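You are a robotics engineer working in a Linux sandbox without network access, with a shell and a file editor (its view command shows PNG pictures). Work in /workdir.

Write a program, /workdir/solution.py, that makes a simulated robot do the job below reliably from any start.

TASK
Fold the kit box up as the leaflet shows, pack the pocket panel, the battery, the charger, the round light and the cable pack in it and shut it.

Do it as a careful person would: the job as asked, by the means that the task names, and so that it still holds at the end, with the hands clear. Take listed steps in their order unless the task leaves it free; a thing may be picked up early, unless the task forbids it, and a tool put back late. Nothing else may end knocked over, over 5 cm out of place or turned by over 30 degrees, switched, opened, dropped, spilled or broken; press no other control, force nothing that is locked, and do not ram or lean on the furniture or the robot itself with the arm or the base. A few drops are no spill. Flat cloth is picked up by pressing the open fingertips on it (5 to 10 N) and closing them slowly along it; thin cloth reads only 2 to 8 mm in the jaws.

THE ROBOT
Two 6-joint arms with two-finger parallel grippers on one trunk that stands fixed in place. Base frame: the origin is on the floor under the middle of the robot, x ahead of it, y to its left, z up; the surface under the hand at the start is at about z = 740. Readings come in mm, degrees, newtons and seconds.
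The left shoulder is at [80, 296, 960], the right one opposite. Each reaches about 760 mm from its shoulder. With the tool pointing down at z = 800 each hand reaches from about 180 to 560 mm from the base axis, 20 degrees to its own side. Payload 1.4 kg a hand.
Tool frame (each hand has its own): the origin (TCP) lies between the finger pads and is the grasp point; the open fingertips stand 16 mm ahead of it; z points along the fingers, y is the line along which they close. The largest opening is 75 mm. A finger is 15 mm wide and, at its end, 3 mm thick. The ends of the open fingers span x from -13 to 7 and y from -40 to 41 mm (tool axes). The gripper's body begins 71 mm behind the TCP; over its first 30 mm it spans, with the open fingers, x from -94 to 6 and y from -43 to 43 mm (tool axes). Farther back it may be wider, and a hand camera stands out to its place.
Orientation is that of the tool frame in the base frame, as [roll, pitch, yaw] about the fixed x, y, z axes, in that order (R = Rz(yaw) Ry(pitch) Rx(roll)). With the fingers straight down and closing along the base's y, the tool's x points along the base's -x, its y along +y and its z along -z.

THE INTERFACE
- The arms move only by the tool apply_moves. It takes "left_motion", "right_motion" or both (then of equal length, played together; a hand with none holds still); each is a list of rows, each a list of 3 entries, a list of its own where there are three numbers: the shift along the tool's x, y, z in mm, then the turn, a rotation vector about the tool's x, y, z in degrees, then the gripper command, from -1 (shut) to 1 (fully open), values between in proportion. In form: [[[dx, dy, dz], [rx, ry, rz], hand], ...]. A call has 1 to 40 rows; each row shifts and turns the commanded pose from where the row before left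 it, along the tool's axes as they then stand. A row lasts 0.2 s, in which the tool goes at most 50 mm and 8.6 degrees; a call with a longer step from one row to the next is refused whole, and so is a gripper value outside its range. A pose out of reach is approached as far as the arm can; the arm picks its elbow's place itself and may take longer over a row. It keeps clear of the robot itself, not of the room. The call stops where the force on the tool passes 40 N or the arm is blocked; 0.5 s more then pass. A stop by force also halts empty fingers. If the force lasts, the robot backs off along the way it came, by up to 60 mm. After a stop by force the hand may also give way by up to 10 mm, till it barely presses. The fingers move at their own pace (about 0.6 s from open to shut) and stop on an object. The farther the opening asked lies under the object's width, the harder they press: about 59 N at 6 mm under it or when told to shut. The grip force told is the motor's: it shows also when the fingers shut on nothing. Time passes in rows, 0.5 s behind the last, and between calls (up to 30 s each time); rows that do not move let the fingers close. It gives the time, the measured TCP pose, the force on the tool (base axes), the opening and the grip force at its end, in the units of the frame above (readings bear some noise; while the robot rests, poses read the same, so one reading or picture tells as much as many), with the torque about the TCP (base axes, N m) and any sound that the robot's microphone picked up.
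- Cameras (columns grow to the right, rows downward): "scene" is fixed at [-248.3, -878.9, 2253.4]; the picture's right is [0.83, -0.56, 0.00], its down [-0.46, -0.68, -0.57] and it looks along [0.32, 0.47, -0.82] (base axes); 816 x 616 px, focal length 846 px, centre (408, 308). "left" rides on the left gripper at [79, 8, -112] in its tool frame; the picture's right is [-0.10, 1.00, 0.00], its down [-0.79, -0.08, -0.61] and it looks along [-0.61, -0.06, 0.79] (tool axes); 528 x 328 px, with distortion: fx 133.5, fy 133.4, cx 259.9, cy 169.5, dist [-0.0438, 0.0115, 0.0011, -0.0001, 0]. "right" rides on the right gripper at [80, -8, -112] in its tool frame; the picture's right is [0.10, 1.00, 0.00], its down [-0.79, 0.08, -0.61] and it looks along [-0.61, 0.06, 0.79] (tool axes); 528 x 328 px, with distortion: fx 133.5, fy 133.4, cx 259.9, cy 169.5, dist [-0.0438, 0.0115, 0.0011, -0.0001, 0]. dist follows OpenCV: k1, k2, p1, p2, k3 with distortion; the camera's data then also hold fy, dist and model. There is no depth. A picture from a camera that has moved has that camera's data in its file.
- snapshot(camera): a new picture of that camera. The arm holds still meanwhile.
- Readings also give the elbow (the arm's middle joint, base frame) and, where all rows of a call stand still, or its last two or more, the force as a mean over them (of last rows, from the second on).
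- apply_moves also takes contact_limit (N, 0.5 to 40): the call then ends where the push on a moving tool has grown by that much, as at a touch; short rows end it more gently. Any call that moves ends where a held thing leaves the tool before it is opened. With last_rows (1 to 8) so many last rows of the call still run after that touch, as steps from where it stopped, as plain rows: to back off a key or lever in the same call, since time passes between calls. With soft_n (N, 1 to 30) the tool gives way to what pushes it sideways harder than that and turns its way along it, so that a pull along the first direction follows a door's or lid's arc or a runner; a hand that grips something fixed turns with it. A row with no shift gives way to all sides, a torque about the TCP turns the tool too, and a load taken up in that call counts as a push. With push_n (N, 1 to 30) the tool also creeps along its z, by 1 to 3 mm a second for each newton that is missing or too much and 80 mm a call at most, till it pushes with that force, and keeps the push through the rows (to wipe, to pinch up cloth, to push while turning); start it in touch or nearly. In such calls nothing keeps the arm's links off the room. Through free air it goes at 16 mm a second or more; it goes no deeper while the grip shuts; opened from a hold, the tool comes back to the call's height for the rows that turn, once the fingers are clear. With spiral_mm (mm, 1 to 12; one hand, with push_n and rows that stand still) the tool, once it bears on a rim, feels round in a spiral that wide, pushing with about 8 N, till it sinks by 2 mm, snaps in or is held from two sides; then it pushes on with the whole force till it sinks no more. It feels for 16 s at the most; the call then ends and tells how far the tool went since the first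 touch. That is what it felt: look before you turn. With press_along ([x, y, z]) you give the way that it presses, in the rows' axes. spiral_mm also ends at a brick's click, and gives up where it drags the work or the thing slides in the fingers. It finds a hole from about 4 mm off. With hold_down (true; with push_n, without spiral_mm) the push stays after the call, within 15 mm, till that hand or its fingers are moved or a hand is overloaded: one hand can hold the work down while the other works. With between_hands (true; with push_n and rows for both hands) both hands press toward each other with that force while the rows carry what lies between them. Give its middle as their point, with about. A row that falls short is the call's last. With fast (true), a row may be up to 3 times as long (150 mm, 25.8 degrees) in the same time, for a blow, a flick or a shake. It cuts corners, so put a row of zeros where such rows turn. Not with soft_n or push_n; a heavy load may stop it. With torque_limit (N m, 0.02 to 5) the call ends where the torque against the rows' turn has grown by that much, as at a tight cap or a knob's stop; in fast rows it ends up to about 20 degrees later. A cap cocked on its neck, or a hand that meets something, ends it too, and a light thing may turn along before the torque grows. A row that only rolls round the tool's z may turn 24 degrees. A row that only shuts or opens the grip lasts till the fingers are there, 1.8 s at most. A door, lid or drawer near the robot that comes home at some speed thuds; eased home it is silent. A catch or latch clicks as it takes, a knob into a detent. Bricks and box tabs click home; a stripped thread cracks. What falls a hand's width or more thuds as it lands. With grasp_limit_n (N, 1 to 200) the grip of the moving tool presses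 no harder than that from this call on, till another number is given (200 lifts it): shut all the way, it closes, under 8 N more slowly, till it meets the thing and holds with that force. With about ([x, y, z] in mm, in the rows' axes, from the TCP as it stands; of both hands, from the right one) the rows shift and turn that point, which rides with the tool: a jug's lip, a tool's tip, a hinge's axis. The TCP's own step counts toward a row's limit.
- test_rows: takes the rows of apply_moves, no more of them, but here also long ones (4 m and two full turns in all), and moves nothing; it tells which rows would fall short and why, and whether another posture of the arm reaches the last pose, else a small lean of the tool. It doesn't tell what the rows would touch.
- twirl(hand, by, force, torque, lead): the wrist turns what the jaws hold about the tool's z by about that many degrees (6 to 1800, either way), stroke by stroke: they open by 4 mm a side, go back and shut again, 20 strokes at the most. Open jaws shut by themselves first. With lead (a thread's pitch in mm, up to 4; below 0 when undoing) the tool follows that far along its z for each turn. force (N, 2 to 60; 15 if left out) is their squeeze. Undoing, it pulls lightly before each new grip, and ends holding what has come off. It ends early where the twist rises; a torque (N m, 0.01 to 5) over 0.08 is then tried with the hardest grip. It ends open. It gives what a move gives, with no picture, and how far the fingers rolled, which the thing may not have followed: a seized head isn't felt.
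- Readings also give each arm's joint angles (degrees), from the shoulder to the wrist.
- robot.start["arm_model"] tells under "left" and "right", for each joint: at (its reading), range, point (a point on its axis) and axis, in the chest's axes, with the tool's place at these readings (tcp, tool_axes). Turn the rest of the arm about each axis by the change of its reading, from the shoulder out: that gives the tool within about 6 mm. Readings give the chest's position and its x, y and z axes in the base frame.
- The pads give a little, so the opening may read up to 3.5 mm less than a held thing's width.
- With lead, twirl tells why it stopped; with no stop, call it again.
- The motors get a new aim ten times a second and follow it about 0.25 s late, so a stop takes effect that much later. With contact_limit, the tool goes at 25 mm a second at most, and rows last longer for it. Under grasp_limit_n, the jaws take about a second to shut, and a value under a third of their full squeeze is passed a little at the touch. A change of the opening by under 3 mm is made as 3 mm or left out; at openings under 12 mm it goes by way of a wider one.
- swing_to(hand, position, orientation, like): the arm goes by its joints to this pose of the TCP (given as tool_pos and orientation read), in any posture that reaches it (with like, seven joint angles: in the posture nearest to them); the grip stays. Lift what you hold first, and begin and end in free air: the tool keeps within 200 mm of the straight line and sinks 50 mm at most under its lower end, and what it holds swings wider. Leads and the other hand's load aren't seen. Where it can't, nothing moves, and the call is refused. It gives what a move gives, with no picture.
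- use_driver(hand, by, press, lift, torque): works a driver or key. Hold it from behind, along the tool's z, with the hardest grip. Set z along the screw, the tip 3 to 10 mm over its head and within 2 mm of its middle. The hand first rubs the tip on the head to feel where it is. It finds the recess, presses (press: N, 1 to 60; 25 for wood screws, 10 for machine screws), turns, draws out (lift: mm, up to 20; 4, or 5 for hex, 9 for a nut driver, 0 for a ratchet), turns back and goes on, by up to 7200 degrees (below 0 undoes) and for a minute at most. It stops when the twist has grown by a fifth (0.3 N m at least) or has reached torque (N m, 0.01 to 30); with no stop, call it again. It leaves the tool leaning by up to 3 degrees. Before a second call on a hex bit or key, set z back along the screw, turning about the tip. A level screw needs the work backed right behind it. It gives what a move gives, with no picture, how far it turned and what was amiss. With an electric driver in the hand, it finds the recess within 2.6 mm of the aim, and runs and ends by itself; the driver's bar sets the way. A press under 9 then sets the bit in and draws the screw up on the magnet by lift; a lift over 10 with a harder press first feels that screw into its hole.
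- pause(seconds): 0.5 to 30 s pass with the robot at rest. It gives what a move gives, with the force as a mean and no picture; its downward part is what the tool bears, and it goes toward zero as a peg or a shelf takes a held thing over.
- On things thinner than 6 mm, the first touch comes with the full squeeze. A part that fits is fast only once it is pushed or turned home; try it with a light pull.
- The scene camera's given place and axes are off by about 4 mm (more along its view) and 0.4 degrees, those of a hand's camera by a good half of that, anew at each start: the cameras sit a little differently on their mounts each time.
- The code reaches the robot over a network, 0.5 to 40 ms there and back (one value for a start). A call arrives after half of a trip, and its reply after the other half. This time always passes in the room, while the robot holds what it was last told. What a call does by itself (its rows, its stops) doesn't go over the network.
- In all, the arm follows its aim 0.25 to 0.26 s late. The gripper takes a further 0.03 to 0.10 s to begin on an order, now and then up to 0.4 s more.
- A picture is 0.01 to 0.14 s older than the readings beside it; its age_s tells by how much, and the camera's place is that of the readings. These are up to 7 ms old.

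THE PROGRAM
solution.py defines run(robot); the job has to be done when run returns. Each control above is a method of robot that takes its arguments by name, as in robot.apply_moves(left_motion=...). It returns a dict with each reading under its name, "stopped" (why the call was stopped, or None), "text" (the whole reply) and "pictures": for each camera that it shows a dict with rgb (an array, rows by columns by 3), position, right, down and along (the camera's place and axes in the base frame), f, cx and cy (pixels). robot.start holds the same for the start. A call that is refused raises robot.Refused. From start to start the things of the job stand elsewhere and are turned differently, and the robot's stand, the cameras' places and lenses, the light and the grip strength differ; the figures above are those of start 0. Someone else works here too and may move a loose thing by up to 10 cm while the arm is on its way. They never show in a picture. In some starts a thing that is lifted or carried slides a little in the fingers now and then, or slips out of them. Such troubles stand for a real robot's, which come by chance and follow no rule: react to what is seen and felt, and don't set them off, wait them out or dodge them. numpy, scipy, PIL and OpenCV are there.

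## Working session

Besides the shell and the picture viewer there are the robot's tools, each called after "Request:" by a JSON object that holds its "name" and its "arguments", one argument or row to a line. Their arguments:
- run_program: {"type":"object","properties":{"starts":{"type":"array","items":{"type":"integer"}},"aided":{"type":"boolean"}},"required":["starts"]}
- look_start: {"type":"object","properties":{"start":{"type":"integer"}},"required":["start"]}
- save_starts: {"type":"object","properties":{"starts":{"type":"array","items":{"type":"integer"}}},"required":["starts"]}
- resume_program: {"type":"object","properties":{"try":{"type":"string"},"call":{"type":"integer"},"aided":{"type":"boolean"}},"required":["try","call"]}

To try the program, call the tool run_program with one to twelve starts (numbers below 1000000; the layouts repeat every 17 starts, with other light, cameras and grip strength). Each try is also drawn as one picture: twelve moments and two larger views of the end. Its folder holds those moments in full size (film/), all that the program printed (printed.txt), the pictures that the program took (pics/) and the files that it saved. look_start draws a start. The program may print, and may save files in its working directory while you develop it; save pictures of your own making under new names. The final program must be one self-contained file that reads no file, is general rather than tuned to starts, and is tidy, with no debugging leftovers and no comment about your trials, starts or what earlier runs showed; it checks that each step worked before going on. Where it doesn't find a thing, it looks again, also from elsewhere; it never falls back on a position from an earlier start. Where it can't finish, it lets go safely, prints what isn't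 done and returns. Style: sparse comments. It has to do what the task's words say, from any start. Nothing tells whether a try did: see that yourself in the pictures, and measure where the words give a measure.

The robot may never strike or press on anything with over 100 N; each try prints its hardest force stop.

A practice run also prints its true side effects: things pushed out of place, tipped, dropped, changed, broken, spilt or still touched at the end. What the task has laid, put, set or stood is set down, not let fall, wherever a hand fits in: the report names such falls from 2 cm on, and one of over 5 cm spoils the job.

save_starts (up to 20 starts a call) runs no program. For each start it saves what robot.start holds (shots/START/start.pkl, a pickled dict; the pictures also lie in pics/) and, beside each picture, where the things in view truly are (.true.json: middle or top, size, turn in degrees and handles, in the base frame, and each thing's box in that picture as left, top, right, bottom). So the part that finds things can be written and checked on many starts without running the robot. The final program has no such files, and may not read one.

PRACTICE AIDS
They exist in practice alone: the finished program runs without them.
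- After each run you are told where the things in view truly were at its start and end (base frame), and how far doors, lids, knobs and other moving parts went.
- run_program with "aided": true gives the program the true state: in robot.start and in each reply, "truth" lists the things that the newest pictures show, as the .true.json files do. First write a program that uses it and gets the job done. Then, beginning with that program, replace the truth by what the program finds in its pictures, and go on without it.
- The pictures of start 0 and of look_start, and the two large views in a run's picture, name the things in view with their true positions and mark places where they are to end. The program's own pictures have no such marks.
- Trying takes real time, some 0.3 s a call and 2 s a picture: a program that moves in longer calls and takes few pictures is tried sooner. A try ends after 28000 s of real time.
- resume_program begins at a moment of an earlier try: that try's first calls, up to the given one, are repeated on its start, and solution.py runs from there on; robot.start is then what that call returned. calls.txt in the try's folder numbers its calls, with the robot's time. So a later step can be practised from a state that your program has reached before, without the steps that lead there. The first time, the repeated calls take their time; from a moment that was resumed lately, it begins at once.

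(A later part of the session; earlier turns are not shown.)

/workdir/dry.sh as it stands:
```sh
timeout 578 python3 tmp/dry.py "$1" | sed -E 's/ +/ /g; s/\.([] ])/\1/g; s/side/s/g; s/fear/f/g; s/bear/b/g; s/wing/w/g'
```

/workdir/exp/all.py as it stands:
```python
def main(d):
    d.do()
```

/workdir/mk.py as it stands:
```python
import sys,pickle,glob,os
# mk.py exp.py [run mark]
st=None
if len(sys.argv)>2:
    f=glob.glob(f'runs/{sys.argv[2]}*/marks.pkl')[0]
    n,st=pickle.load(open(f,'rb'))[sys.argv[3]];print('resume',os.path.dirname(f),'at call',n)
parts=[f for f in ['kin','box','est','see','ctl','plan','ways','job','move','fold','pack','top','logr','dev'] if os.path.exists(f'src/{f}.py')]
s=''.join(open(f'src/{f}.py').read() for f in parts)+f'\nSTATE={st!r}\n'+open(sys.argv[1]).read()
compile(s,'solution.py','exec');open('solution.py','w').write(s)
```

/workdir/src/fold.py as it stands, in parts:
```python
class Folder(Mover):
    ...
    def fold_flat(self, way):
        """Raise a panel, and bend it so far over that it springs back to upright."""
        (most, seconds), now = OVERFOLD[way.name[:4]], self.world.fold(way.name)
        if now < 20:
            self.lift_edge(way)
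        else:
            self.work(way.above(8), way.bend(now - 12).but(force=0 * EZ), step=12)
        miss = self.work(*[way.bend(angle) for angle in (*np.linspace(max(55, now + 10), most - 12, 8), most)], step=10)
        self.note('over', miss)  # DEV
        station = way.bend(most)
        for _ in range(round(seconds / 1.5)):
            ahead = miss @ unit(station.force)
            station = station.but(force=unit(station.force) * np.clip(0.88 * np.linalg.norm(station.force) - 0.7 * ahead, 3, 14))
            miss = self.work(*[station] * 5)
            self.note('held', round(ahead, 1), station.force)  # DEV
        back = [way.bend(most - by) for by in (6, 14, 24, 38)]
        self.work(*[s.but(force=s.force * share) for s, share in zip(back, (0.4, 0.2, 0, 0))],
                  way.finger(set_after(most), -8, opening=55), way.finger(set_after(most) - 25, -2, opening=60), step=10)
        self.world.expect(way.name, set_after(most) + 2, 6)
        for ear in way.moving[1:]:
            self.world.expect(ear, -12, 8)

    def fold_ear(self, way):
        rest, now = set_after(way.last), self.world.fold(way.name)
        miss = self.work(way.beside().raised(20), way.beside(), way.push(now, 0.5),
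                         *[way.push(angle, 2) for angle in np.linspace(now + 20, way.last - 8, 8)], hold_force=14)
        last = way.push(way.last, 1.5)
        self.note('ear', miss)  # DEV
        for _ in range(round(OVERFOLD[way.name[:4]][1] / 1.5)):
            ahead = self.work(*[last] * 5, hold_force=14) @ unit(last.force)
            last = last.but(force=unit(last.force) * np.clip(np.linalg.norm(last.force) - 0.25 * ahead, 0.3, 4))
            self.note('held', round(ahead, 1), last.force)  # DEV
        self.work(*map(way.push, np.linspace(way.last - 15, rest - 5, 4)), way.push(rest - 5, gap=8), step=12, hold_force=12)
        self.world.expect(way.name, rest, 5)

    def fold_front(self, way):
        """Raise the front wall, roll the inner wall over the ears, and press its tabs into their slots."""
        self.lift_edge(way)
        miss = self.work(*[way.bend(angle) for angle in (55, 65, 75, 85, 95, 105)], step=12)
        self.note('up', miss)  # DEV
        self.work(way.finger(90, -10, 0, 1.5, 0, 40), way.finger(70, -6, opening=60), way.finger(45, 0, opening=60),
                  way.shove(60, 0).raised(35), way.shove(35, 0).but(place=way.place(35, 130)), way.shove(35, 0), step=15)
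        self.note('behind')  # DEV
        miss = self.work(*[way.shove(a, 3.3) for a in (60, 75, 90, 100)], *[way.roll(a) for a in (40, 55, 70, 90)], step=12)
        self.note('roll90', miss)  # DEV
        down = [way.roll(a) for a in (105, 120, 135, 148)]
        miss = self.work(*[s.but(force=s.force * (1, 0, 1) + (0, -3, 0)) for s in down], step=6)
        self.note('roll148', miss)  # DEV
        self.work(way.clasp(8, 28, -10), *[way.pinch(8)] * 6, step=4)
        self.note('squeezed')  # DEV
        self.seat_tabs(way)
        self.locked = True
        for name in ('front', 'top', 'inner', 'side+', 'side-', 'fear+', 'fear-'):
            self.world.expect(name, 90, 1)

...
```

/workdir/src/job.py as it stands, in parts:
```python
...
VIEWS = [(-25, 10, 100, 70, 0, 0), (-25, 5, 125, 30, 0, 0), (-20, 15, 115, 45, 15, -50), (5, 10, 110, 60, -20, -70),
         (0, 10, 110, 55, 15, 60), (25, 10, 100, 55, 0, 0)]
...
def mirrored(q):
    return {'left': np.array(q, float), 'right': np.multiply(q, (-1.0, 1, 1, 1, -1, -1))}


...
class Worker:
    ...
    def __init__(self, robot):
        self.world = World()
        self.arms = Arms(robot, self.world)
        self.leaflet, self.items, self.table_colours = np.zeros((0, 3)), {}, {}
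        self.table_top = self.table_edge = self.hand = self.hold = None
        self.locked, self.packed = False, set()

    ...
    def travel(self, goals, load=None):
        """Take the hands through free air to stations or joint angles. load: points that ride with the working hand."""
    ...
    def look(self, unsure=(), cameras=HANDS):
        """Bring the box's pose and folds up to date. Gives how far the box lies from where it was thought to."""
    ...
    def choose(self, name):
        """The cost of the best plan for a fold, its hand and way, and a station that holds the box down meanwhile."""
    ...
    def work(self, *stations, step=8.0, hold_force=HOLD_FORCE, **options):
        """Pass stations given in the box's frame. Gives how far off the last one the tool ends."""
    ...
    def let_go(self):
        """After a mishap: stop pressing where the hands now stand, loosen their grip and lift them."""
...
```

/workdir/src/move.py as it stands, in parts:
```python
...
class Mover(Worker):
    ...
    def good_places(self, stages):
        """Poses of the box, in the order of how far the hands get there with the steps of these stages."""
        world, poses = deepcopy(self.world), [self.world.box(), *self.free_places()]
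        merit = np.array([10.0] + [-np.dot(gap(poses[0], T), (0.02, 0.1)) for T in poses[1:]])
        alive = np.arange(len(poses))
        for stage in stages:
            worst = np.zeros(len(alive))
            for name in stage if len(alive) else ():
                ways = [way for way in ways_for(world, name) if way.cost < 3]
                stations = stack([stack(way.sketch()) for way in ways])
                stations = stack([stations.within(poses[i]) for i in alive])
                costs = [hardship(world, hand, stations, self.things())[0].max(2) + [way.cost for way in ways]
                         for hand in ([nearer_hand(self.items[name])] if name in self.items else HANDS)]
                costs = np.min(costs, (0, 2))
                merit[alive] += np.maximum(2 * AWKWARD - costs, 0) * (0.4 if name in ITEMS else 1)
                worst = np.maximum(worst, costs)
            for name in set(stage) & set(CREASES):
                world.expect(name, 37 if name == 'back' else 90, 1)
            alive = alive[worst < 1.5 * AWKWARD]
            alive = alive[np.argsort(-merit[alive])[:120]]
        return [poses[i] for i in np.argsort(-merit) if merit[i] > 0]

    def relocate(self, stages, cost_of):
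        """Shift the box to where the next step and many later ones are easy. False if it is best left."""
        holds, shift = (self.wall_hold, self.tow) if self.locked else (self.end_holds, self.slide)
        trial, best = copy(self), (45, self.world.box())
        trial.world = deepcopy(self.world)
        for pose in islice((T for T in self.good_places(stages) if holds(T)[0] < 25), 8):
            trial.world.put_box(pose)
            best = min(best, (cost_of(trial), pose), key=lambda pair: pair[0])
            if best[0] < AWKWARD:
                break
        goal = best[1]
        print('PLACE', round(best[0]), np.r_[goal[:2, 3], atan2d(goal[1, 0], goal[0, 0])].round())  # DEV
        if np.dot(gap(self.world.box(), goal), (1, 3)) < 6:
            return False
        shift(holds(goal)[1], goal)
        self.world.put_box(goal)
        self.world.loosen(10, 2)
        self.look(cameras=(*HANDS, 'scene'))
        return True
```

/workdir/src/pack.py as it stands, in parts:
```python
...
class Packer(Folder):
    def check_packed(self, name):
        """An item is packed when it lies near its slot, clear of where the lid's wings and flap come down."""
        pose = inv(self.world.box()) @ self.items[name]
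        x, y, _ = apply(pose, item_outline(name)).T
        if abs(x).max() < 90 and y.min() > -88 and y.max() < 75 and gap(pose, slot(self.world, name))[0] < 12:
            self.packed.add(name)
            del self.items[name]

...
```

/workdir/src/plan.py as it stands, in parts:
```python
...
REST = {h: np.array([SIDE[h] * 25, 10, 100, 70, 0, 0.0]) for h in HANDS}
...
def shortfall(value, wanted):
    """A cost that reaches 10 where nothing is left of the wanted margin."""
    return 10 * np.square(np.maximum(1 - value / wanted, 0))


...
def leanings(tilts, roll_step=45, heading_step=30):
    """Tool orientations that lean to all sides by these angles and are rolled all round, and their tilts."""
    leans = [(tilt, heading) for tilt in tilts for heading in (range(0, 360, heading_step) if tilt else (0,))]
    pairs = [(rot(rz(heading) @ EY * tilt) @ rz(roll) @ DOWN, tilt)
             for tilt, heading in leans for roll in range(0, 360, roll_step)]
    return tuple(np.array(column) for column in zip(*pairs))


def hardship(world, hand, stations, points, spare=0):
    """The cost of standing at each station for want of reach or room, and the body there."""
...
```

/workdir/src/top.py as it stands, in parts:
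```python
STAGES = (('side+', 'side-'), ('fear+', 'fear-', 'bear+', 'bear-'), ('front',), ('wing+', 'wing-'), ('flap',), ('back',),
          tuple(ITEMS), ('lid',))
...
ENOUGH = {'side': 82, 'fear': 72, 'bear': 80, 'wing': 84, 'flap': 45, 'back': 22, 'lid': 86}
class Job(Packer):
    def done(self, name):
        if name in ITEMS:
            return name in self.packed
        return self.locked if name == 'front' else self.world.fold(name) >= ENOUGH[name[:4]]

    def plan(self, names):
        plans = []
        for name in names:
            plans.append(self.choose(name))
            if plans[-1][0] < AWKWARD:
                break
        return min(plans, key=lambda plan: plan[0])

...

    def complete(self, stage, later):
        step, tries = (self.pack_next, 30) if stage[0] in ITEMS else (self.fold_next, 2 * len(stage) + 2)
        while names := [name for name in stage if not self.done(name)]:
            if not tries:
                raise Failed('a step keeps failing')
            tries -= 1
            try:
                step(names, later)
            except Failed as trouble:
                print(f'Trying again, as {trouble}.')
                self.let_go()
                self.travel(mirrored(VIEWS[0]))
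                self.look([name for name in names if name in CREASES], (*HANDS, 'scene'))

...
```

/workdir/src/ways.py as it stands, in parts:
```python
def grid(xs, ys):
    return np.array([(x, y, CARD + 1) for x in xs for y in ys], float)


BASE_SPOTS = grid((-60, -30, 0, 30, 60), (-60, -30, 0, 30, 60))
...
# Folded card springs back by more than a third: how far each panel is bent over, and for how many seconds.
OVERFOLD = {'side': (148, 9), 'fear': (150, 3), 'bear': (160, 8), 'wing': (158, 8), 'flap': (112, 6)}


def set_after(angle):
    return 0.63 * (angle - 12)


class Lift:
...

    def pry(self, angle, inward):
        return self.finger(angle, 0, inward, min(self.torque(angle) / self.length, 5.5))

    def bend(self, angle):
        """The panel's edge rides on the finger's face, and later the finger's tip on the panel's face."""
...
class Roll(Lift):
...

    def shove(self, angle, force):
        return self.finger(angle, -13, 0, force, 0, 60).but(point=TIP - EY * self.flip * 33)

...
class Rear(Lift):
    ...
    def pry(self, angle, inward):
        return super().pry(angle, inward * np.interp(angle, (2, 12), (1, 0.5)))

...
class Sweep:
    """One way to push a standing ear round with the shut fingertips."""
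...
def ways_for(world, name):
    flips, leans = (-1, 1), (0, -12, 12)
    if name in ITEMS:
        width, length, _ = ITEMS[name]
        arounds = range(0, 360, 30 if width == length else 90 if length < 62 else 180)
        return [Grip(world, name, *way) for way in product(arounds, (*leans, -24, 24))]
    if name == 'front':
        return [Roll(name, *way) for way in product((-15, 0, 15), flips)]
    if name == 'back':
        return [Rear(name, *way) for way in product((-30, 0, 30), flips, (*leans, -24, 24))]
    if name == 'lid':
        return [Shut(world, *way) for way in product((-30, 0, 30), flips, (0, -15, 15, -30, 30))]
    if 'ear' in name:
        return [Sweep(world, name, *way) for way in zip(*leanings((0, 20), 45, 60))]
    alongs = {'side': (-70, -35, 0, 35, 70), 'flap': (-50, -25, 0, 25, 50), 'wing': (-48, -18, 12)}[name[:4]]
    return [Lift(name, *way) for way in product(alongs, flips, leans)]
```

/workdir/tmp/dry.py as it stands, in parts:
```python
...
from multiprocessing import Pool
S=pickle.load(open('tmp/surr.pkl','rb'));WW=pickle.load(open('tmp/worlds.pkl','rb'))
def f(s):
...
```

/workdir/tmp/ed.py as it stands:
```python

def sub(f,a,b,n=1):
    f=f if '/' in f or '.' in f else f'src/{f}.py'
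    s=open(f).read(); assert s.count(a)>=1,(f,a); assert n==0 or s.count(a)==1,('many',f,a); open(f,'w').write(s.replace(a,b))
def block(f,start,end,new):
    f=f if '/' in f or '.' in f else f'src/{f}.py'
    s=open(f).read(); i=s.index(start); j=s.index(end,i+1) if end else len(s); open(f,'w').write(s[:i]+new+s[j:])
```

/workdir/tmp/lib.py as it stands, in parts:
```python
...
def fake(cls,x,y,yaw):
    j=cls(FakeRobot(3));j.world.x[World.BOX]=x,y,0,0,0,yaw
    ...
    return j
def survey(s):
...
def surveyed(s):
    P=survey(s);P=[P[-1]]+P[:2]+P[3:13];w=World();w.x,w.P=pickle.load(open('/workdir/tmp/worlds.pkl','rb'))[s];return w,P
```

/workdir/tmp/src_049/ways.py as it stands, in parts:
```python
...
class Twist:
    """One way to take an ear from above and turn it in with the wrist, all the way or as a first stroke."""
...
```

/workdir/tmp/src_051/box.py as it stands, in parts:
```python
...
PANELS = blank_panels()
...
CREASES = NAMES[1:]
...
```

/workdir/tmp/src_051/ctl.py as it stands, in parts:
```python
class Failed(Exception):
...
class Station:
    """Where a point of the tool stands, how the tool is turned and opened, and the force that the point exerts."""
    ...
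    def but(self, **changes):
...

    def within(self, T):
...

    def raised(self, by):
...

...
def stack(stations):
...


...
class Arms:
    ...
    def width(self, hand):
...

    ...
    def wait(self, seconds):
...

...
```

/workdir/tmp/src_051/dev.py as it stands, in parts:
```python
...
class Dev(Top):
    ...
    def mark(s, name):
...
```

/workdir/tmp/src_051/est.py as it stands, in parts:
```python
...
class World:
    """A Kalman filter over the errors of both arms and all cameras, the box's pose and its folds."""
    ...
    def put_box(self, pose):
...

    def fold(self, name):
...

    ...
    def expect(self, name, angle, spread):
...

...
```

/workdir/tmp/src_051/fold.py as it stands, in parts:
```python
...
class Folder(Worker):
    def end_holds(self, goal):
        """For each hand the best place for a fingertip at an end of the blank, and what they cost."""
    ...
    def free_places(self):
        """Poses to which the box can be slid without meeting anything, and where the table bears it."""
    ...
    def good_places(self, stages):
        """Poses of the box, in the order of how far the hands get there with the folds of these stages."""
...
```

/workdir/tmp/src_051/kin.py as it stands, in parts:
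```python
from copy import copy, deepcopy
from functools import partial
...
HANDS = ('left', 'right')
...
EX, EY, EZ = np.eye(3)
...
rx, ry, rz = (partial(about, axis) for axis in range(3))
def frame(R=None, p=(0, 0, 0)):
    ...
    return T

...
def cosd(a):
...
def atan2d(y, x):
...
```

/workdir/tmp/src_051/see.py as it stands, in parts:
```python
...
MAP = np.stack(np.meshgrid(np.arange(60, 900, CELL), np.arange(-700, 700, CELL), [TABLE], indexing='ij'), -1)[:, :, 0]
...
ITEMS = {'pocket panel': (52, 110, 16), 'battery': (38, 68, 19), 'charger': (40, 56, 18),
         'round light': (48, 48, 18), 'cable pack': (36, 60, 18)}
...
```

```bash
cd /workdir && python3 - <<'E'
exec(open('tmp/ed.py').read())
block('ways','class Sweep','# x, y and the direction','''class Twist:
    """One way to take an ear from above and turn it in with the wrist, all the way or as a first stroke."""
    spots, spot_costs, held = BASE_SPOTS, 0 * BASE_SPOTS[:, 0], ()

    def __init__(self, world, name, flip, lean, skew, last):
        self.world, self.name, self.flip, self.lean = world, name, flip, lean
        self.first, self.last = world.fold(name) + skew, last
        self.sx, self.sy = np.sign(PANELS[name][1][:2])
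        self.moving, self.cost = [name, PANELS[name][0]], abs(lean) / 10 + skew / 10
        self.tag = f'flip {flip} lean {lean} skew {skew} last {last}'  # DEV

    def grip(self, angle, opening):
        out = rz(self.sx * self.sy * angle) @ EY * self.sy
        R = np.array([self.flip * out, self.flip * np.cross(out, EZ), -EZ]).T @ ry(self.lean)
        return Station((self.sx * 101.5, self.sy * 88.3, 39) + out * (36 + 3 * self.flip), R, opening)

    def astride(self):
        place = self.grip(self.world.fold(self.name), 0).place
        return self.grip(self.first, 40).but(place=place + EX * self.sx * 45 * cosd(self.world.fold(self.moving[1])))

    def sketch(self):
        return [self.astride().raised(35), self.astride(), *[self.grip(a, 10) for a in np.linspace(self.first, self.last, 5)],
                self.grip(set_after(self.last), 36).raised(30)]

    def swept(self):
        return [{self.name: angle} for angle in (60, 90, 120, 150)]


''')
E
cat > tmp/e1.py <<'E'
import os;os.environ['OMP_NUM_THREADS']='1'
exec(open('tmp/lib.py').read())
w=World()
for n in ('side+','side-'): w.expect(n,87,1)
x,y=np.mgrid[320:421:25,-40:161:40].reshape(2,-1)
def cost(name,first,last,poses):
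    w.expect(name,first,1)
    ways=[Twist(w,name,f,l,s,last) for f,l,s in product((-1,1),(0,-12,12,-24,24),(0,15))]
    st=stack([stack(a.sketch()) for a in ways]);st=stack([st.within(T) for T in poses])
    c=np.array([hardship(w,h,st,np.zeros((0,3)))[0].max(2)+[a.cost for a in ways] for h in HANDS]).min(2)
    return c.min(0),c.argmin(0)
for yaw in (-16,0,16):
    poses=frame(rz(0*x+yaw),np.c_[x,y,0*x+740]);cols=[]
    for name in ('fear+','fear-','bear+','bear-'):
        L=OVERFOLD[name[:4]][0]
        c1,h=cost(name,-13,L,poses)
        c2=np.min([np.maximum(cost(name,-13,m,poses)[0],cost(name,set_after(m),L,poses)[0]) for m in (70,95,120,135)],0)
        cols.append(np.array([f"{'LR'[k]}{a:.0f}" if a<9.5 else f"t{b:.0f}" if b<9.5 else ' .' for a,b,k in zip(c1,c2,h)]).reshape(5,-1))
    print('yaw',yaw)
    for r in range(5): print(320+25*r,' | '.join(' '.join(c[r]) for c in cols))
E
python3 tmp/e1.py
```

```text
yaw -16
320 L0 L0 L0 L0 L0 L0 | L2 L2 L4 L4 L4 L2 | R1 R2 R7 L9 L3 L2 |  .  .  .  .  .  .
345 L0 L0 L0 L0 L0 L0 | L2 L2 L1 L2 L2 L1 | R0 R2 R5 L6 L3 L2 |  .  .  .  .  .  .
370 L5 L0 L0 L0 L0 L0 | L2 L1 L0 L0 L0 L0 | R0 R1 R4 L8 L2 L2 | L8 L5 L4 L4 L5 L5
395  . L9 L1 L0 L0 L0 | L2 L1 L0 L0 L0 L0 | R0 R1 R5 t1 L6 L2 | L3 L2 L1 L1 L1 L1
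420  .  .  . L4 L0 L0 | L2 L0 L0 L0 L0 L0 | R0 R1 R4 t2 t2 L6 | L2 L0 L0 L0 L0 L0
yaw 0
320 L0 L0 L0 L0 L0 L0 |  .  .  .  .  .  . | R0 R0 R0 R0 R2 L9 |  .  .  .  .  .  .
345 L0 L0 L0 L0 L0 L0 | R4 R8 L9  .  . L8 | R0 R0 R0 R0 R5 L7 | R9 t1 t0 L6 L3 L2
370 L0 L0 L0 L0 L0 L0 | R1 R4 L5 L5 L6 L4 | R0 R0 R0 R2 t2 L9 | R5 R8 t0 L2 L1 L0
395 L1 L0 L0 L0 L0 L0 | R0 L5 L3 L2 L2 L2 | R0 R0 R2 t3 t4 L7 | R3 R5 L8 L3 L0 L0
420 t5 L2 L0 L0 L0 L0 | R1 L4 L2 L2 L0 L0 | R0 R3 t5 t5  .  . | R2 R4 L5 L1 L0 L0
yaw 16
320 L1 L0 L0 L0 L0 L0 |  .  .  .  .  .  . | R0 R0 R0 R1 t1 t0 | R4 R2 R2 R3 R9 t0
345 L0 L0 L0 L0 L0 L0 |  .  .  .  .  .  . | R0 R0 R0 R9 t2 t5 | R1 R2 R2 R3 R5 L8
370 L0 L0 L0 L0 L0 L0 | R4 R4 R4 R4 t2  . | R0 R0 R9  . t7 t8 | R0 R1 R2 R2 R5 L8
395 L0 L0 L0 L0 L0 L0 | R1 R1 R1 R2 t2 t8 | R1 R9  .  .  .  . | R0 R1 R2 R2 R4 L5
420 L0 L0 L0 L0 L0 L0 | R0 R0 R1 R3 t2 L5 |  .  .  .  .  .  . | R0 R0 R2 R2 R2 L3
```

```bash
cd /workdir && grep -h "s ear " runs/02[678]*/out.txt | cut -c1-120 | head -4; python3 - <<'E'
exec(open('tmp/ed.py').read())
sub('ways',"""wrist, all the way or as a first stroke.\"\"\"
    spots, spot_costs, held = BASE_SPOTS, 0 * BASE_SPOTS[:, 0], ()

    def __init__(self, world, name, flip, lean, skew, last):""","""wrist.\"\"\"
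    spots, held = grid((-60, 0, 60), (-240, -180, -120, -60, 0, 60, 120, 180)), ()

    def __init__(self, world, name, flip, lean, skew):""")
sub('ways',"world.fold(name) + skew, last\n","world.fold(name) + skew, OVERFOLD[name[:4]][0]\n")
sub('ways',"""        self.tag = f'flip {flip} lean {lean} skew {skew} last {last}'""","""        self.spot_costs = shortfall(np.linalg.norm(self.spots - PANELS[name][1], axis=1), 220)
        self.tag = f'flip {flip} lean {lean} skew {skew}'""")
sub('ways',"[Sweep(world, name, *way) for way in zip(*leanings((0, 20), 45, 60))]","[Twist(world, name, *way) for way in product(flips, leans, (0, 15))]")
sub('ways','''    def shove(self''','''    def pry(self, angle, inward):
        return super().pry(angle, inward * np.interp(angle, (6, 20), (1, 0.7)))

    def shove(self''')
block('fold','    def fold_ear','    def fold_front','''    def fold_ear(self, way):
        rest = set_after(way.last)
        miss = self.work(way.astride().raised(20), way.astride(), step=12, hold_force=12)
        self.note('astride', miss)  # DEV
        if miss[2] > 7:
            raise Failed('a finger came down on the ear')
        miss = self.work(*[way.grip(way.first, 0)] * 3, *[way.grip(a, 0) for a in np.linspace(way.first, way.last, 8)],
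                         step=20, hold_force=14)
        self.note('ear', miss, self.arms.width(self.hand))  # DEV
        self.arms.wait(OVERFOLD[way.name[:4]][1])
        self.work(*[way.grip(a, 0) for a in np.linspace(way.last, rest, 4)[1:]], *[way.grip(rest, 36)] * 3, step=20, hold_force=12)
        self.world.expect(way.name, rest, 5)

''')
sub('top','Sweep:','Twist:')
block('top','    def done','    def plan','''    def left_to_do(self):
        """The steps still open, stage by stage. A fold that was made is only taken up again if it has clearly come undone."""
        for name in CREASES:
            if name[:4] in ENOUGH:
                beyond = self.world.fold(name) - ENOUGH[name[:4]]
                if beyond >= 0:
                    self.finished.add(name)
                elif beyond < -25:
                    self.finished.discard(name)
        return [names for stage in STAGES if (names := [name for name in stage if name not in self.finished])]

''')
block('top','    def complete',None,'''    def recover(self, names):
        self.let_go()
        self.travel(mirrored(VIEWS[0]))
        self.look([name for name in names if name in CREASES] + ['fear+', 'fear-'] * ('front' in names), (*HANDS, 'scene'))

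    def do(self):
        if self.table_top is None:  # DEV
            self.survey()
            self.mark('cal')  # DEV
        tries = Counter()
        while stages := self.left_to_do():
            names, packing = stages[0], stages[0][0] in ITEMS
            tries[tuple(names)] += 1
            if tries[tuple(names)] > (12 if packing else 4):
                raise Failed('a step keeps failing')
            try:
                (self.pack_next if packing else self.fold_next)(names, stages[1:])
            except Failed as trouble:
                print(f'Trying again, as {trouble}.')
                self.recover(names)
        self.travel(REST)
''')
sub('kin','from copy import','from collections import Counter\nfrom copy import')
sub('job','self.locked, self.packed = False, set()','self.finished = set()')
sub('fold','self.locked = True',"self.finished.add('front')")
sub('move','if self.locked',"if 'front' in self.finished")
sub('pack','self.packed.add','self.finished.add')
E
sh dry.sh "range(12)"
```

```text
122s ear [ 0.9  0.8 -0.4] #76 b366,98,2 lfe=150 ls=90 F [-3.7  0.5 -0.9] w2
145s ear [-1.   0.1 -0.3] #87 b366,98,2 BW=-2 l=2 rfe=149 F [-2.8  1.9  0.6] w2
168s ear [-0.4 -9.1  1.7] #98 b368,98,2 TILT1 BW=-2 lbe=151 ls=91 l=2 F [-4.6 -1.1  1.7] w2
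197s ear [ 1.7 -0.   1.1] #109 b368,99,2 rbe=80 F [0.5 2.6 1. ] w2
0 [56s sim 479] PLACE 3 [376 126 -16] s+:l2 s-:l6 f+:l0 f-:l0 b+:l3 b-:l2 front:l0 w+:r3 PLACE 2 [362 182 0] w-:l1 flap:r0 back:r3 pock:r4 batt:r3 char:l1 roun:l0 cabl:l0 lid:r0 
1 [61s sim 500] PLACE 3 [376 42 0] s+:l2 s-:r3 f+:l0 f-:l5 b+:r0 PLACE 1 [418 42 -8] b-:l0 front:l0 w+:r0 w-:l5 flap:r0 back:r2 pock:r252 DRAG right 6.4 [-120 0 0] pock:r2 batt:r3 char:l89 DRAG left 5.0 [-120 0 0] char:l1 roun:l0 cabl:l2 lid:r0 
2 [18s sim 141] PLACE 1 [390 126 0] s+:l1 s-:r4 f+:l0 f-:l2 b-:l0 PLACE 45 [390 126 0] Trying again, as the hands find no room 
3 [46s sim 478] PLACE 1 [390 70 -8] s+:l0 s-:r3 f+:l0 f-:l1 b+:r2 b-:l0 front:l0 w+:r0 w-:r7 flap:r0 back:r3 pock:r77 DRAG right 3.1 [-69.3 -40 0 ] pock:r1 route right True 0 3 [ 541 -276 793] route cost 7.1 batt:r2 char:l6 roun:l0 cabl:l0 lid:r0 
4 [61s sim 464] PLACE 3 [376 -42 8] s+:r2 s-:l2 f+:l0 f-:r1 b+:r0 b-:r1 front:l0 w+:r2 w-:r6 flap:r0 back:r4 pock:r0 batt:r2 char:l2 roun:l0 cabl:l0 lid:r2 
5 [78s sim 500] PLACE 6 [307 -6 3] s+:l6 PLACE 7 [362 70 -8] s-:r7 f-:l2 b+:r1 b-:l3 PLACE 0 [334 70 -8] f+:l0 front:l0 w+:r2 PLACE 6 [362 70 0] w-:l6 flap:r0 back:r2 pock:r1 batt:r4 char:l130 DRAG left 3.3 [103.9 -60 0 ] char:l1 roun:l0 cabl:l0 lid:r0 
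6 [63s sim 481] PLACE 2 [ 390 -210 -156] s+:r1 s-:r8 f+:r0 f-:r1 b+:r3 b-:r1 front:r0 w-:l4 PLACE 5 [ 404 -126 -172] w+:l5 flap:l0 back:l3 pock:r3 batt:r2 char:l5 roun:l0 cabl:l4 lid:l0 route left False 5 -11 [465 72 881] route cost 54.8 
7 [38s sim 480] PLACE 5 [390 70 -8] s+:l4 s-:r3 f+:l0 f-:l0 b+:r0 b-:l1 front:l0 w+:r0 w-:r7 flap:r0 back:r3 pock:r82 DRAG right 3.8 [-103.9 60 0 ] pock:r1 batt:r2 char:l1 roun:l2 cabl:l0 lid:r0 
8 [37s sim 472] PLACE 7 [390 70 -8] s+:l6 s-:r4 f+:l0 f-:l0 b+:r1 b-:l0 front:l0 w+:r1 w-:r8 flap:r0 back:r3 pock:r1 batt:r7 char:l1 roun:l0 cabl:l0 lid:r0 
9 [43s sim 490] PLACE 1 [390 70 0] s+:l1 s-:r3 f+:l0 f-:l1 b+:r4 b-:l4 front:l0 w+:r0 w-:l5 flap:r0 back:r2 pock:r129 DRAG right 5.2 [-80 0 0] pock:r2 batt:r2 char:l3 roun:l0 cabl:l84 DRAG left 3.8 [-120 0 0] cabl:l1 lid:r0 
10 [57s sim 460] PLACE 4 [371 -11 13] s+:l4 s-:l2 f+:l0 b+:r0 b-:r1 f-:r9 front:l0 w-:r5 w+:r9 flap:r0 back:r4 pock:r0 batt:r2 char:l68 DRAG left 2.7 [80 0 0] char:l1 roun:l0 cabl:l0 lid:r2 
11 [66s sim 477] PLACE 1 [376 70 0] s+:l1 s-:r6 f+:l0 f-:l3 b+:r0 b-:l5 front:l0 w+:r0 w-:l5 flap:r0 back:r2 pock:r0 batt:r2 char:l83 DRAG left 6.1 [-69.3 -40 0 ] char:l3 roun:l0 cabl:l0 lid:r0 
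```

```bash
cd /workdir && sh dry.sh "range(12,17)"
```

```text
12 [54s sim 488] PLACE 1 [390 154 -8] s+:l1 s-:r4 f+:l0 f-:l0 b+:l3 b-:l0 front:l0 w+:r1 w-:r6 flap:r0 back:r3 pock:r4 batt:r3 char:l1 roun:l0 cabl:l128 DRAG left 4.7 [-80 0 0] cabl:l2 lid:r0 
13 [72s sim 480] PLACE 4 [390 42 0] s+:l3 s-:r3 f+:l0 f-:l1 b+:r0 b-:l2 front:l0 w+:r1 PLACE 5 [390 70 0] w-:l5 flap:r0 back:r2 pock:r2 batt:r2 char:l1 roun:l0 cabl:l1 lid:r0 
14 [46s sim 476] PLACE 3 [390 70 -8] s+:l2 s-:r3 f+:l0 f-:l0 b+:r1 b-:l0 front:l0 w+:r0 w-:r7 flap:r0 back:r3 pock:r1 batt:r2 char:l1 roun:l0 cabl:l2 lid:r0 
15 [55s sim 476] PLACE 1 [390 126 -8] s+:l1 s-:r4 f+:l0 f-:l0 b+:l7 b-:l0 front:l0 w+:r1 w-:r5 flap:r0 back:r3 pock:r2 batt:r123 DRAG right 4.7 [80 0 0] batt:r3 char:l1 roun:l0 cabl:l2 lid:r0 
16 [41s sim 468] PLACE 1 [402 -59 1] s+:r1 s-:l3 f+:l6 f-:r1 b+:r0 b-:r1 front:l0 w+:r1 w-:r8 flap:r0 back:r3 pock:r182 DRAG right 2.6 [-103.9 60 0 ] pock:r0 batt:r2 char:l3 roun:l0 cabl:l1 lid:r0 
```

```bash
cd /workdir && cat > tmp/e2.py <<'E'
exec(open('tmp/lib.py').read())
S=pickle.load(open('tmp/surr.pkl','rb'));WW=pickle.load(open('tmp/worlds.pkl','rb'));s=2
j=fake(Job,0,0,0);j.world.x[:68]=WW[s][0][:68];j.table_top,j.leaflet,j.table_colours,j.items=S[s];j.table_edge=MAP[j.table_top][:,0].min()
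j.world.put_box(frame(rz(0),(390,126,740)))
for n in ('side+','side-','fear+','fear-','bear-'): j.world.expect(n,88,1)
j.world.expect('bear+',-12,1)
G=j.good_places([['bear+'],*STAGES[2:]]);print(len(G),len(j.free_places()),j.choose('bear+')[0])
for T in G[:10]:
    print(T[:2,3],round(atan2d(T[1,0],T[0,0])),round(j.end_holds(T)[0]))
E
python3 tmp/e2.py
```

```text
1 55 inf
[390. 126.] 0 0
```

```bash
cd /workdir && python3 - <<'E'
exec(open('tmp/ed.py').read())
sub('ways','with the wrist."""','with the wrist, all the way or as a first stroke."""')
sub('ways',"lean, skew):","lean, skew, last):")
sub('ways',"world.fold(name) + skew, OVERFOLD[name[:4]][0]\n","world.fold(name) + skew, last\n")
sub('ways',"abs(lean) / 10 + skew / 10\n","abs(lean) / 10 + skew / 10 + 13 * (last < 140)\n")
sub('ways',"skew {skew}'","skew {skew} last {last}'")
sub('ways',"        return [Twist(world, name, *way) for way in product(flips, leans, (0, 15))]","""        lasts = [OVERFOLD[name[:4]][0]] + [last for last in (120, 80) if set_after(last) > world.fold(name) + 15]
        return [Twist(world, name, *way) for way in product(flips, (*leans, -22, 22), (0, 15), lasts)]""")
sub('ways',"\n\ndef set_after","EAR_SPLAY = -12\n\n\ndef set_after")
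sub('ways',"(112, 6)}\nEAR","(112, 6)}\n# Bending a side over leaves its ears turned outward.\nEAR")
sub('fold',"self.world.expect(ear, -12, 8)","self.world.expect(ear, EAR_SPLAY, 3)")
sub('move',"""                world.expect(name, 37 if name == 'back' else 90, 1)
""","""                world.expect(name, 37 if name == 'back' else 90, 1)
                for ear in ('fear', 'bear') if 'side' in name else ():
                    world.expect(ear + name[-1], EAR_SPLAY, 1)
""")
sub('fold',"""        self.arms.wait(OVERFOLD[way.name[:4]][1])
""","""        if self.arms.width(self.hand) < 0.8:
            raise Failed('the ear is not between the fingers')
        self.arms.wait(OVERFOLD[way.name[:4]][1])
""")
E
sh dry.sh "[2,1]"; python3 mk.py exp/all.py
cat > sum.sh <<'E'
for d in runs/$1*; do echo "== ${d#runs/}"; grep -E "MARK|Trying|FAILED|PLACE|real|Error|REGAIN|route|!!|DRAG|Not done" $d/out.txt | sed -E 's/.*MARK //; s/Trying again, as/TRY/; s/ +/ /g; s/ -?0\.( -?0\.)+//; s/\.([] ])/\1/g' | tr '\n' ';' | cut -c1-${2:-900}; echo; done
E
```

```text
2 [12s sim 76] PLACE 4 [445 127 8] s+:l4 s-:r5 f+:l0 Trying again, as the ear is not between the fingers 
1 [30s sim 86] PLACE 4 [376 -70 8] s+:r3 s-:l5 f+:l0 Trying again, as the ear is not between the fingers 
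```

Request:
{"name": "run_program", "arguments": {
  "starts": [34,36,37,40],
  "aided": true
}}

```text
start 34: the program ran to its end; ended at 400 s after 206 calls; force stops 1, the hardest at 48 N; side effects: none; picture: runs/053_start34/film.png
truly, at the start (base frame, mm): kit box middle [368.0, 102.0, 741.0], turned 153.0 degrees; pocket panel middle [482.0, -249.0, 748.0], turned -173.0 degrees; kit box inside top [367.0, 101.0, 743.0], turned 153.0 degrees; battery middle [308.0, -423.0, 749.0], turned 58.0 degrees; charger middle [416.0, 481.0, 749.0], turned -90.0 degrees; round light middle [271.0, 492.0, 749.0], turned -163.0 degrees; cable pack middle [471.0, 375.0, 749.0], turned 19.0 degrees; kit box right front ear middle [308.0, 265.0, 741.0], turned to -0.0 degrees (shut 90.0, open 0.0); kit box right side middle [254.0, 161.0, 741.0], turned to 0.0 degrees (shut 90.0, open 0.0); kit box front wall middle [422.0, 207.0, 741.0], turned to -0.0 degrees (shut 90.0, open 0.0); kit box wall top middle [436.0, 234.0, 741.0], turned to -0.0 degrees (shut 90.0, open 0.0); kit box lid flap middle [212.0, -200.0, 741.0], turned to 0.0 degrees (shut 90.0, open 0.0); kit box inner wall middle [449.0, 260.0, 741.0], turned to -0.0 degrees (shut 90.0, open 0.0); kit box left lid wing middle [365.0, -160.0, 741.0], turned to 0.0 degrees (shut 90.0, open 0.0); kit box right back ear middle [200.0, 57.0, 741.0], turned to 0.0 degrees (shut 90.0, open 0.0); kit box left front ear middle [536.0, 148.0, 741.0], turned to -0.0 degrees (shut 90.0, open 0.0)
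truly, at the end (base frame, mm): kit box middle [342.0, 39.0, 741.0], turned 166.0 degrees; pocket panel middle [482.0, -249.0, 748.0], turned -173.0 degrees; kit box inside top [342.0, 37.0, 743.0], turned 166.0 degrees; battery middle [308.0, -423.0, 749.0], turned 58.0 degrees; charger middle [416.0, 481.0, 749.0], turned -90.0 degrees; round light middle [271.0, 492.0, 749.0], turned -163.0 degrees; cable pack middle [471.0, 375.0, 749.0], turned 19.0 degrees; kit box inner wall middle [372.0, 154.0, 814.0], turned to 6.2 degrees (shut 90.0, open 0.0); kit box wall top middle [373.0, 161.0, 785.0], turned to 48.4 degrees (shut 90.0, open 0.0); kit box right front ear middle [292.0, 145.0, 770.0], turned to 85.3 degrees (shut 90.0, open 0.0); kit box front wall middle [369.0, 144.0, 762.0], turned to 49.1 degrees (shut 90.0, open 0.0); kit box lid middle [286.0, -186.0, 741.0], turned to 0.0 degrees (shut 90.0, open 0.0); kit box right side middle [242.0, 64.0, 768.0], turned to 85.2 degrees (shut 90.0, open 0.0); kit box left lid wing middle [399.0, -218.0, 742.0], turned to 0.2 degrees (shut 90.0, open 0.0); kit box left front ear middle [437.0, 108.0, 770.0], turned to 85.3 degrees (shut 90.0, open 0.0); kit box lid flap middle [259.0, -291.0, 742.0], turned to 0.1 degrees (shut 90.0, open 0.0)
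truly, parts that move: kit box right front ear turns from 90 (shut) to 0 (open) degrees: -0 at the start, -38.9 to 149.4 on the way, 85.3 at the end; kit box right side turns from 90 (shut) to 0 (open) degrees: 0 at the start, 0 to 149.5 on the way, 85.2 at the end; kit box front wall turns from 90 (shut) to 0 (open) degrees: -0 at the start, -0 to 90.5 on the way, 49.1 at the end; kit box wall top turns from 90 (shut) to 0 (open) degrees: -0 at the start, -0 to 89.9 on the way, 48.4 at the end; kit box lid flap turns from 90 (shut) to 0 (open) degrees: 0 at the start, 0 to 0.1 on the way, 0.1 at the end; kit box inner wall turns from 90 (shut) to 0 (open) degrees: -0 at the start, -0 to 14.5 on the way, 6.2 at the end; kit box left lid wing turns from 90 (shut) to 0 (open) degrees: 0 at the start, 0 to 0.2 on the way, 0.2 at the end; kit box right back ear turns from 90 (shut) to 0 (open) degrees: 0 at the start, -16.7 to 159.3 on the way, 94.1 at the end

start 36: the program ran to its end; ended at 226 s after 117 calls; force stops 0; side effects: none; picture: runs/053_start36/film.png
truly, at the start (base frame, mm): kit box middle [449.0, 128.0, 741.0], turned -172.0 degrees; pocket panel middle [702.0, -287.0, 748.0], turned 114.0 degrees; kit box inside top [449.0, 126.0, 743.0], turned -172.0 degrees; battery middle [467.0, -313.0, 749.0], turned 8.0 degrees; charger middle [600.0, 473.0, 749.0], turned 151.0 degrees; round light middle [467.0, 512.0, 749.0], turned 149.0 degrees; cable pack middle [373.0, 399.0, 749.0], turned -176.0 degrees; kit box lid flap middle [494.0, -209.0, 741.0], turned to 0.0 degrees (shut 90.0, open 0.0); kit box right lid wing middle [363.0, -121.0, 741.0], turned to 0.0 degrees (shut 90.0, open 0.0); kit box inner wall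 middle [425.0, 304.0, 741.0], turned to -0.0 degrees (shut 90.0, open 0.0); kit box lid middle [480.0, -101.0, 741.0], turned to 0.0 degrees (shut 90.0, open 0.0); kit box wall top middle [429.0, 275.0, 741.0], turned to -0.0 degrees (shut 90.0, open 0.0); kit box right front ear middle [306.0, 227.0, 741.0], turned to -0.0 degrees (shut 90.0, open 0.0); kit box front wall middle [433.0, 245.0, 741.0], turned to -0.0 degrees (shut 90.0, open 0.0); kit box right back ear middle [337.0, -6.0, 741.0], turned to 0.0 degrees (shut 90.0, open 0.0)
truly, at the end (base frame, mm): kit box middle [447.0, 127.0, 742.0], turned -171.0 degrees; pocket panel middle [702.0, -287.0, 748.0], turned 114.0 degrees; kit box inside top [448.0, 126.0, 743.0], turned -171.0 degrees; battery middle [467.0, -313.0, 749.0], turned 8.0 degrees; charger middle [600.0, 473.0, 749.0], turned 151.0 degrees; round light middle [467.0, 512.0, 749.0], turned 149.0 degrees; cable pack middle [373.0, 399.0, 749.0], turned -176.0 degrees; kit box right front ear middle [361.0, 206.0, 769.0], turned to 85.2 degrees (shut 90.0, open 0.0); kit box right side middle [346.0, 112.0, 768.0], turned to 87.6 degrees (shut 90.0, open 0.0); kit box right lid wing middle [367.0, -123.0, 742.0], turned to 0.1 degrees (shut 90.0, open 0.0); kit box front wall middle [429.0, 244.0, 742.0], turned to 0.3 degrees (shut 90.0, open 0.0); kit box right back ear middle [388.0, 32.0, 770.0], turned to 94.9 degrees (shut 90.0, open 0.0); kit box wall top middle [425.0, 274.0, 742.0], turned to -0.0 degrees (shut 90.0, open 0.0); kit box inner wall middle [420.0, 303.0, 742.0], turned to -0.0 degrees (shut 90.0, open 0.0); kit box left front ear middle [507.0, 229.0, 770.0], turned to 85.0 degrees (shut 90.0, open 0.0); kit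 box lid flap middle [500.0, -208.0, 742.0], turned to 0.1 degrees (shut 90.0, open 0.0)
truly, parts that move: kit box lid flap turns from 90 (shut) to 0 (open) degrees: 0 at the start, 0 to 0.1 on the way, 0.1 at the end; kit box right lid wing turns from 90 (shut) to 0 (open) degrees: 0 at the start, 0 to 0.1 on the way, 0.1 at the end; kit box inner wall turns from 90 (shut) to 0 (open) degrees: -0 at the start, -0 to -0 on the way, -0 at the end; kit box lid turns from 90 (shut) to 0 (open) degrees: 0 at the start, 0 to 1.1 on the way, 0.5 at the end; kit box wall top turns from 90 (shut) to 0 (open) degrees: -0 at the start, -0 to -0 on the way, -0 at the end; kit box right front ear turns from 90 (shut) to 0 (open) degrees: -0 at the start, -32.8 to 149.9 on the way, 85.2 at the end; kit box front wall turns from 90 (shut) to 0 (open) degrees: -0 at the start, -0 to 0.3 on the way, 0.3 at the end; kit box right back ear turns from 90 (shut) to 0 (open) degrees: 0 at the start, -32.8 to 159.8 on the way, 94.9 at the end

start 37: the program ran to its end; ended at 501 s after 243 calls; force stops 0; side effects: none; picture: runs/053_start37/film.png
truly, at the start (base frame, mm): kit box middle [418.0, 99.0, 741.0], turned 176.0 degrees; pocket panel middle [614.0, -240.0, 748.0], turned 37.0 degrees; kit box inside top [418.0, 97.0, 743.0], turned 176.0 degrees; battery middle [360.0, -354.0, 749.0], turned -117.0 degrees; charger middle [642.0, 182.0, 749.0], turned -112.0 degrees; round light middle [500.0, 467.0, 749.0], turned 55.0 degrees; cable pack middle [312.0, 369.0, 749.0], turned -174.0 degrees; kit box right front ear middle [298.0, 225.0, 741.0], turned to -0.0 degrees (shut 90.0, open 0.0); kit box wall top middle [428.0, 246.0, 741.0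], turned to -0.0 degrees (shut 90.0, open 0.0); kit box inner wall middle [430.0, 276.0, 741.0], turned to -0.0 degrees (shut 90.0, open 0.0); kit box front wall middle [426.0, 217.0, 741.0], turned to -0.0 degrees (shut 90.0, open 0.0); kit box right side middle [290.0, 107.0, 741.0], turned to 0.0 degrees (shut 90.0, open 0.0); kit box lid flap middle [395.0, -240.0, 741.0], turned to 0.0 degrees (shut 90.0, open 0.0); kit box left front ear middle [554.0, 207.0, 741.0], turned to -0.0 degrees (shut 90.0, open 0.0); kit box left side middle [546.0, 90.0, 741.0], turned to 0.0 degrees (shut 90.0, open 0.0); kit box right back ear middle [282.0, -10.0, 741.0], turned to 0.0 degrees (shut 90.0, open 0.0)
truly, at the end (base frame, mm): kit box middle [394.0, 68.0, 741.0], turned 172.0 degrees; pocket panel middle [614.0, -240.0, 748.0], turned 37.0 degrees; kit box inside top [393.0, 66.0, 743.0], turned 172.0 degrees; battery middle [360.0, -354.0, 749.0], turned -117.0 degrees; charger middle [642.0, 182.0, 749.0], turned -112.0 degrees; round light middle [500.0, 467.0, 749.0], turned 55.0 degrees; cable pack middle [312.0, 369.0, 749.0], turned -174.0 degrees; kit box lid flap middle [352.0, -232.0, 834.0], turned to 65.9 degrees (shut 90.0, open 0.0); kit box right lid wing middle [269.0, -135.0, 797.0], turned to 95.4 degrees (shut 90.0, open 0.0); kit box lid middle [363.0, -154.0, 777.0], turned to 23.9 degrees (shut 90.0, open 0.0); kit box wall top middle [406.0, 156.0, 795.0], turned to 83.2 degrees (shut 90.0, open 0.0); kit box inner wall middle [405.0, 152.0, 769.0], turned to 96.0 degrees (shut 90.0, open 0.0); kit box front wall middle [406.0, 159.0, 768.0], turned to 89.5 degrees (shut 90.0, open 0.0); kit box right side middle [293.0, 82.0, 768.0],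 turned to 88.9 degrees (shut 90.0, open 0.0); kit box left lid wing middle [458.0, -162.0, 797.0], turned to 94.1 degrees (shut 90.0, open 0.0); kit box right back ear middle [310.0, -7.0, 769.0], turned to 94.6 degrees (shut 90.0, open 0.0)
truly, parts that move: kit box right front ear turns from 90 (shut) to 0 (open) degrees: -0 at the start, -34 to 149.5 on the way, 89.6 at the end; kit box wall top turns from 90 (shut) to 0 (open) degrees: -0 at the start, -0 to 98 on the way, 83.2 at the end; kit box inner wall turns from 90 (shut) to 0 (open) degrees: -0 at the start, -0 to 108.7 on the way, 96 at the end; kit box front wall turns from 90 (shut) to 0 (open) degrees: -0 at the start, -0 to 90.5 on the way, 89.5 at the end; kit box right side turns from 90 (shut) to 0 (open) degrees: 0 at the start, 0 to 148.2 on the way, 88.9 at the end; kit box lid flap turns from 90 (shut) to 0 (open) degrees: 0 at the start, 0 to 126.7 on the way, 65.9 at the end; kit box left front ear turns from 90 (shut) to 0 (open) degrees: -0 at the start, -30.1 to 149.6 on the way, 89.6 at the end; kit box left side turns from 90 (shut) to 0 (open) degrees: 0 at the start, 0 to 147.5 on the way, 88.9 at the end

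start 40: the program ran to its end; ended at 643 s after 298 calls; force stops 0; side effects: none; picture: runs/053_start40/film.png
truly, at the start (base frame, mm): kit box middle [327.0, -120.0, 741.0], turned -2.0 degrees; pocket panel middle [537.0, -484.0, 748.0], turned -35.0 degrees; kit box inside top [327.0, -119.0, 743.0], turned -2.0 degrees; battery middle [361.0, -492.0, 749.0], turned -75.0 degrees; charger middle [435.0, 366.0, 749.0], turned 145.0 degrees; round light middle [265.0, 299.0, 749.0], turned -45.0 degrees; cable pack middle [332.0, 369.0, 749.0], turned -83.0 degrees; kit box front wall middle [324.0, -238.0, 741.0], turned to -0.0 degrees (shut 90.0, open 0.0); kit box wall top middle [323.0, -268.0, 741.0], turned to -0.0 degrees (shut 90.0, open 0.0); kit box left lid wing middle [216.0, 118.0, 741.0], turned to 0.0 degrees (shut 90.0, open 0.0); kit box inner wall middle [322.0, -298.0, 741.0], turned to -0.0 degrees (shut 90.0, open 0.0); kit box lid middle [333.0, 111.0, 741.0], turned to 0.0 degrees (shut 90.0, open 0.0); kit box right front ear middle [452.0, -241.0, 741.0], turned to -0.0 degrees (shut 90.0, open 0.0); kit box left back ear middle [202.0, 1.0, 741.0], turned to 0.0 degrees (shut 90.0, open 0.0); kit box right side middle [455.0, -124.0, 741.0], turned to 0.0 degrees (shut 90.0, open 0.0); kit box back wall middle [330.0, -2.0, 741.0], turned to -0.0 degrees (shut 90.0, open 0.0)
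truly, at the end (base frame, mm): kit box wall top middle [439.0, -215.0, 795.0], turned to 83.9 degrees (shut 90.0, open 0.0); kit box front wall middle [439.0, -218.0, 768.0], turned to 89.5 degrees (shut 90.0, open 0.0); kit box inner wall middle [438.0, -211.0, 769.0], turned to 95.3 degrees (shut 90.0, open 0.0); kit box lid flap middle [436.0, -207.0, 772.0], turned to 87.2 degrees (shut 90.0, open 0.0); kit box left side middle [317.0, -155.0, 768.0], turned to 89.3 degrees (shut 90.0, open 0.0); kit box left lid wing middle [322.0, -150.0, 773.0], turned to 93.7 degrees (shut 90.0, open 0.0); kit box lid middle [414.0, -122.0, 794.0], turned to 92.6 degrees (shut 90.0, open 0.0); kit box right side middle [514.0, -103.0, 768.0], turned to 89.3 degrees (shut 90.0, open 0.0); kit box back wall middle [392.0, -39.0, 768.0], turned to 87.7 degrees (shut 90.0, open 0.0)
truly, parts that move: kit box front wall turns from 90 (shut) to 0 (open) degrees: -0 at the start, -0 to 90.6 on the way, 89.5 at the end; kit box wall top turns from 90 (shut) to 0 (open) degrees: -0 at the start, -0 to 98.2 on the way, 83.9 at the end; kit box left lid wing turns from 90 (shut) to 0 (open) degrees: 0 at the start, 0 to 159 on the way, 93.7 at the end; kit box inner wall turns from 90 (shut) to 0 (open) degrees: -0 at the start, -0 to 110.6 on the way, 95.3 at the end; kit box lid turns from 90 (shut) to 0 (open) degrees: 0 at the start, -0.1 to 92.6 on the way, 92.6 at the end; kit box right front ear turns from 90 (shut) to 0 (open) degrees: -0 at the start, -32.5 to 149.5 on the way, 89.6 at the end; kit box left back ear turns from 90 (shut) to 0 (open) degrees: 0 at the start, -27.9 to 159 on the way, 89.7 at the end; kit box right side turns from 90 (shut) to 0 (open) degrees: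 0 at the start, 0 to 148 on the way, 89.3 at the end
```

```bash
cd /workdir; sh sum.sh 053
```

```text
== 053_start34
cal 20;PLACE 3 [376 126 -16];side+ 51;TRY the finger slipped over the edge.;TRY the finger slipped over the edge.;side- 96;fear+ 107;fear- 118;bear+ 129;PLACE 1 [404 126 -24];REGAIN pose [377 141 -18];bear- 151;!! 164 stopped in row 9 (left hand): the force on the tool passed its limit at 48 N (the readings are from after the stop); the commanded pose is now the measured one [];TRY a hand was held up.;REGAIN pose [358.5 92.1 -16.7];REGAIN front 55;route left False 31 -4 [394 267 787];route cost 19.8;TRY the finger slipped over the edge.;REGAIN pose [352.5 82 -15.3];route left False 31 -5 [386 247 787];route cost 22.5;TRY the finger slipped over the edge.;REGAIN pose [345.3 63.8 -14.8];route left False 31 -5 [378 228 787];route cost 23.2;TRY the finger slipped over the edge.;REGAIN pose [339.7 44.4 -14.3];FAILED a step keeps failing ['do'];real 485 cpu 92;

== 053_start36
cal 20;PLACE 4 [444 128 8];side+ 40;side- 60;fear+ 71;fear- 82;bear- 93;PLACE 45 [442 127 9];TRY the hands find no room.;PLACE 45 [443 127 9];TRY the hands find no room.;PLACE 45 [444 126 9];TRY the hands find no room.;PLACE 45 [444 126 9];TRY the hands find no room.;FAILED a step keeps failing ['do'];real 278 cpu 66;

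== 053_start37
cal 20;PLACE 1 [390 70 -8];side+ 51;side- 71;fear+ 82;fear- 93;bear- 104;bear+ 115;!! 129 stopped in row 2 (left hand): the held thing left the tool; the commanded pose is now the measured one [];front 136;wing+ 155;wing- 174;flap 192;REGAIN back 15;back 207;route right False 31 -11 [ 321 -245 817];route cost 46.8;TRY the finger slipped over the edge.;route right False 0 1 [ 328 -201 836];route cost 10.0;route right False 31 -9 [ 320 -244 817];route cost 36.2;TRY the finger slipped over the edge.;route right False 0 -1 [ 329 -199 836];route cost 13.7;route right False 31 -8 [ 320 -245 817];route cost 34.5;TRY the finger slipped over the edge.;route right False 0 -1 [ 330 -201 836];route cost 13.7;FAILED a step keeps failing ['do'];real 583 cpu 90;

== 053_start40
cal 20;PLACE 4 [ 404 -210 -164];side+ 51;side- 71;fear+ 82;fear- 93;bear+ 104;bear- 115;front 139;wing- 158;PLACE 8 [ 418 -126 -164];wing+ 186;flap 204;back 219;pocket panel 231;battery 243;charger 255;round light 267;cable pack 279;route left False 4 -1 [478 67 875];route cost 18.5;lid 297;real 702 cpu 110;
```

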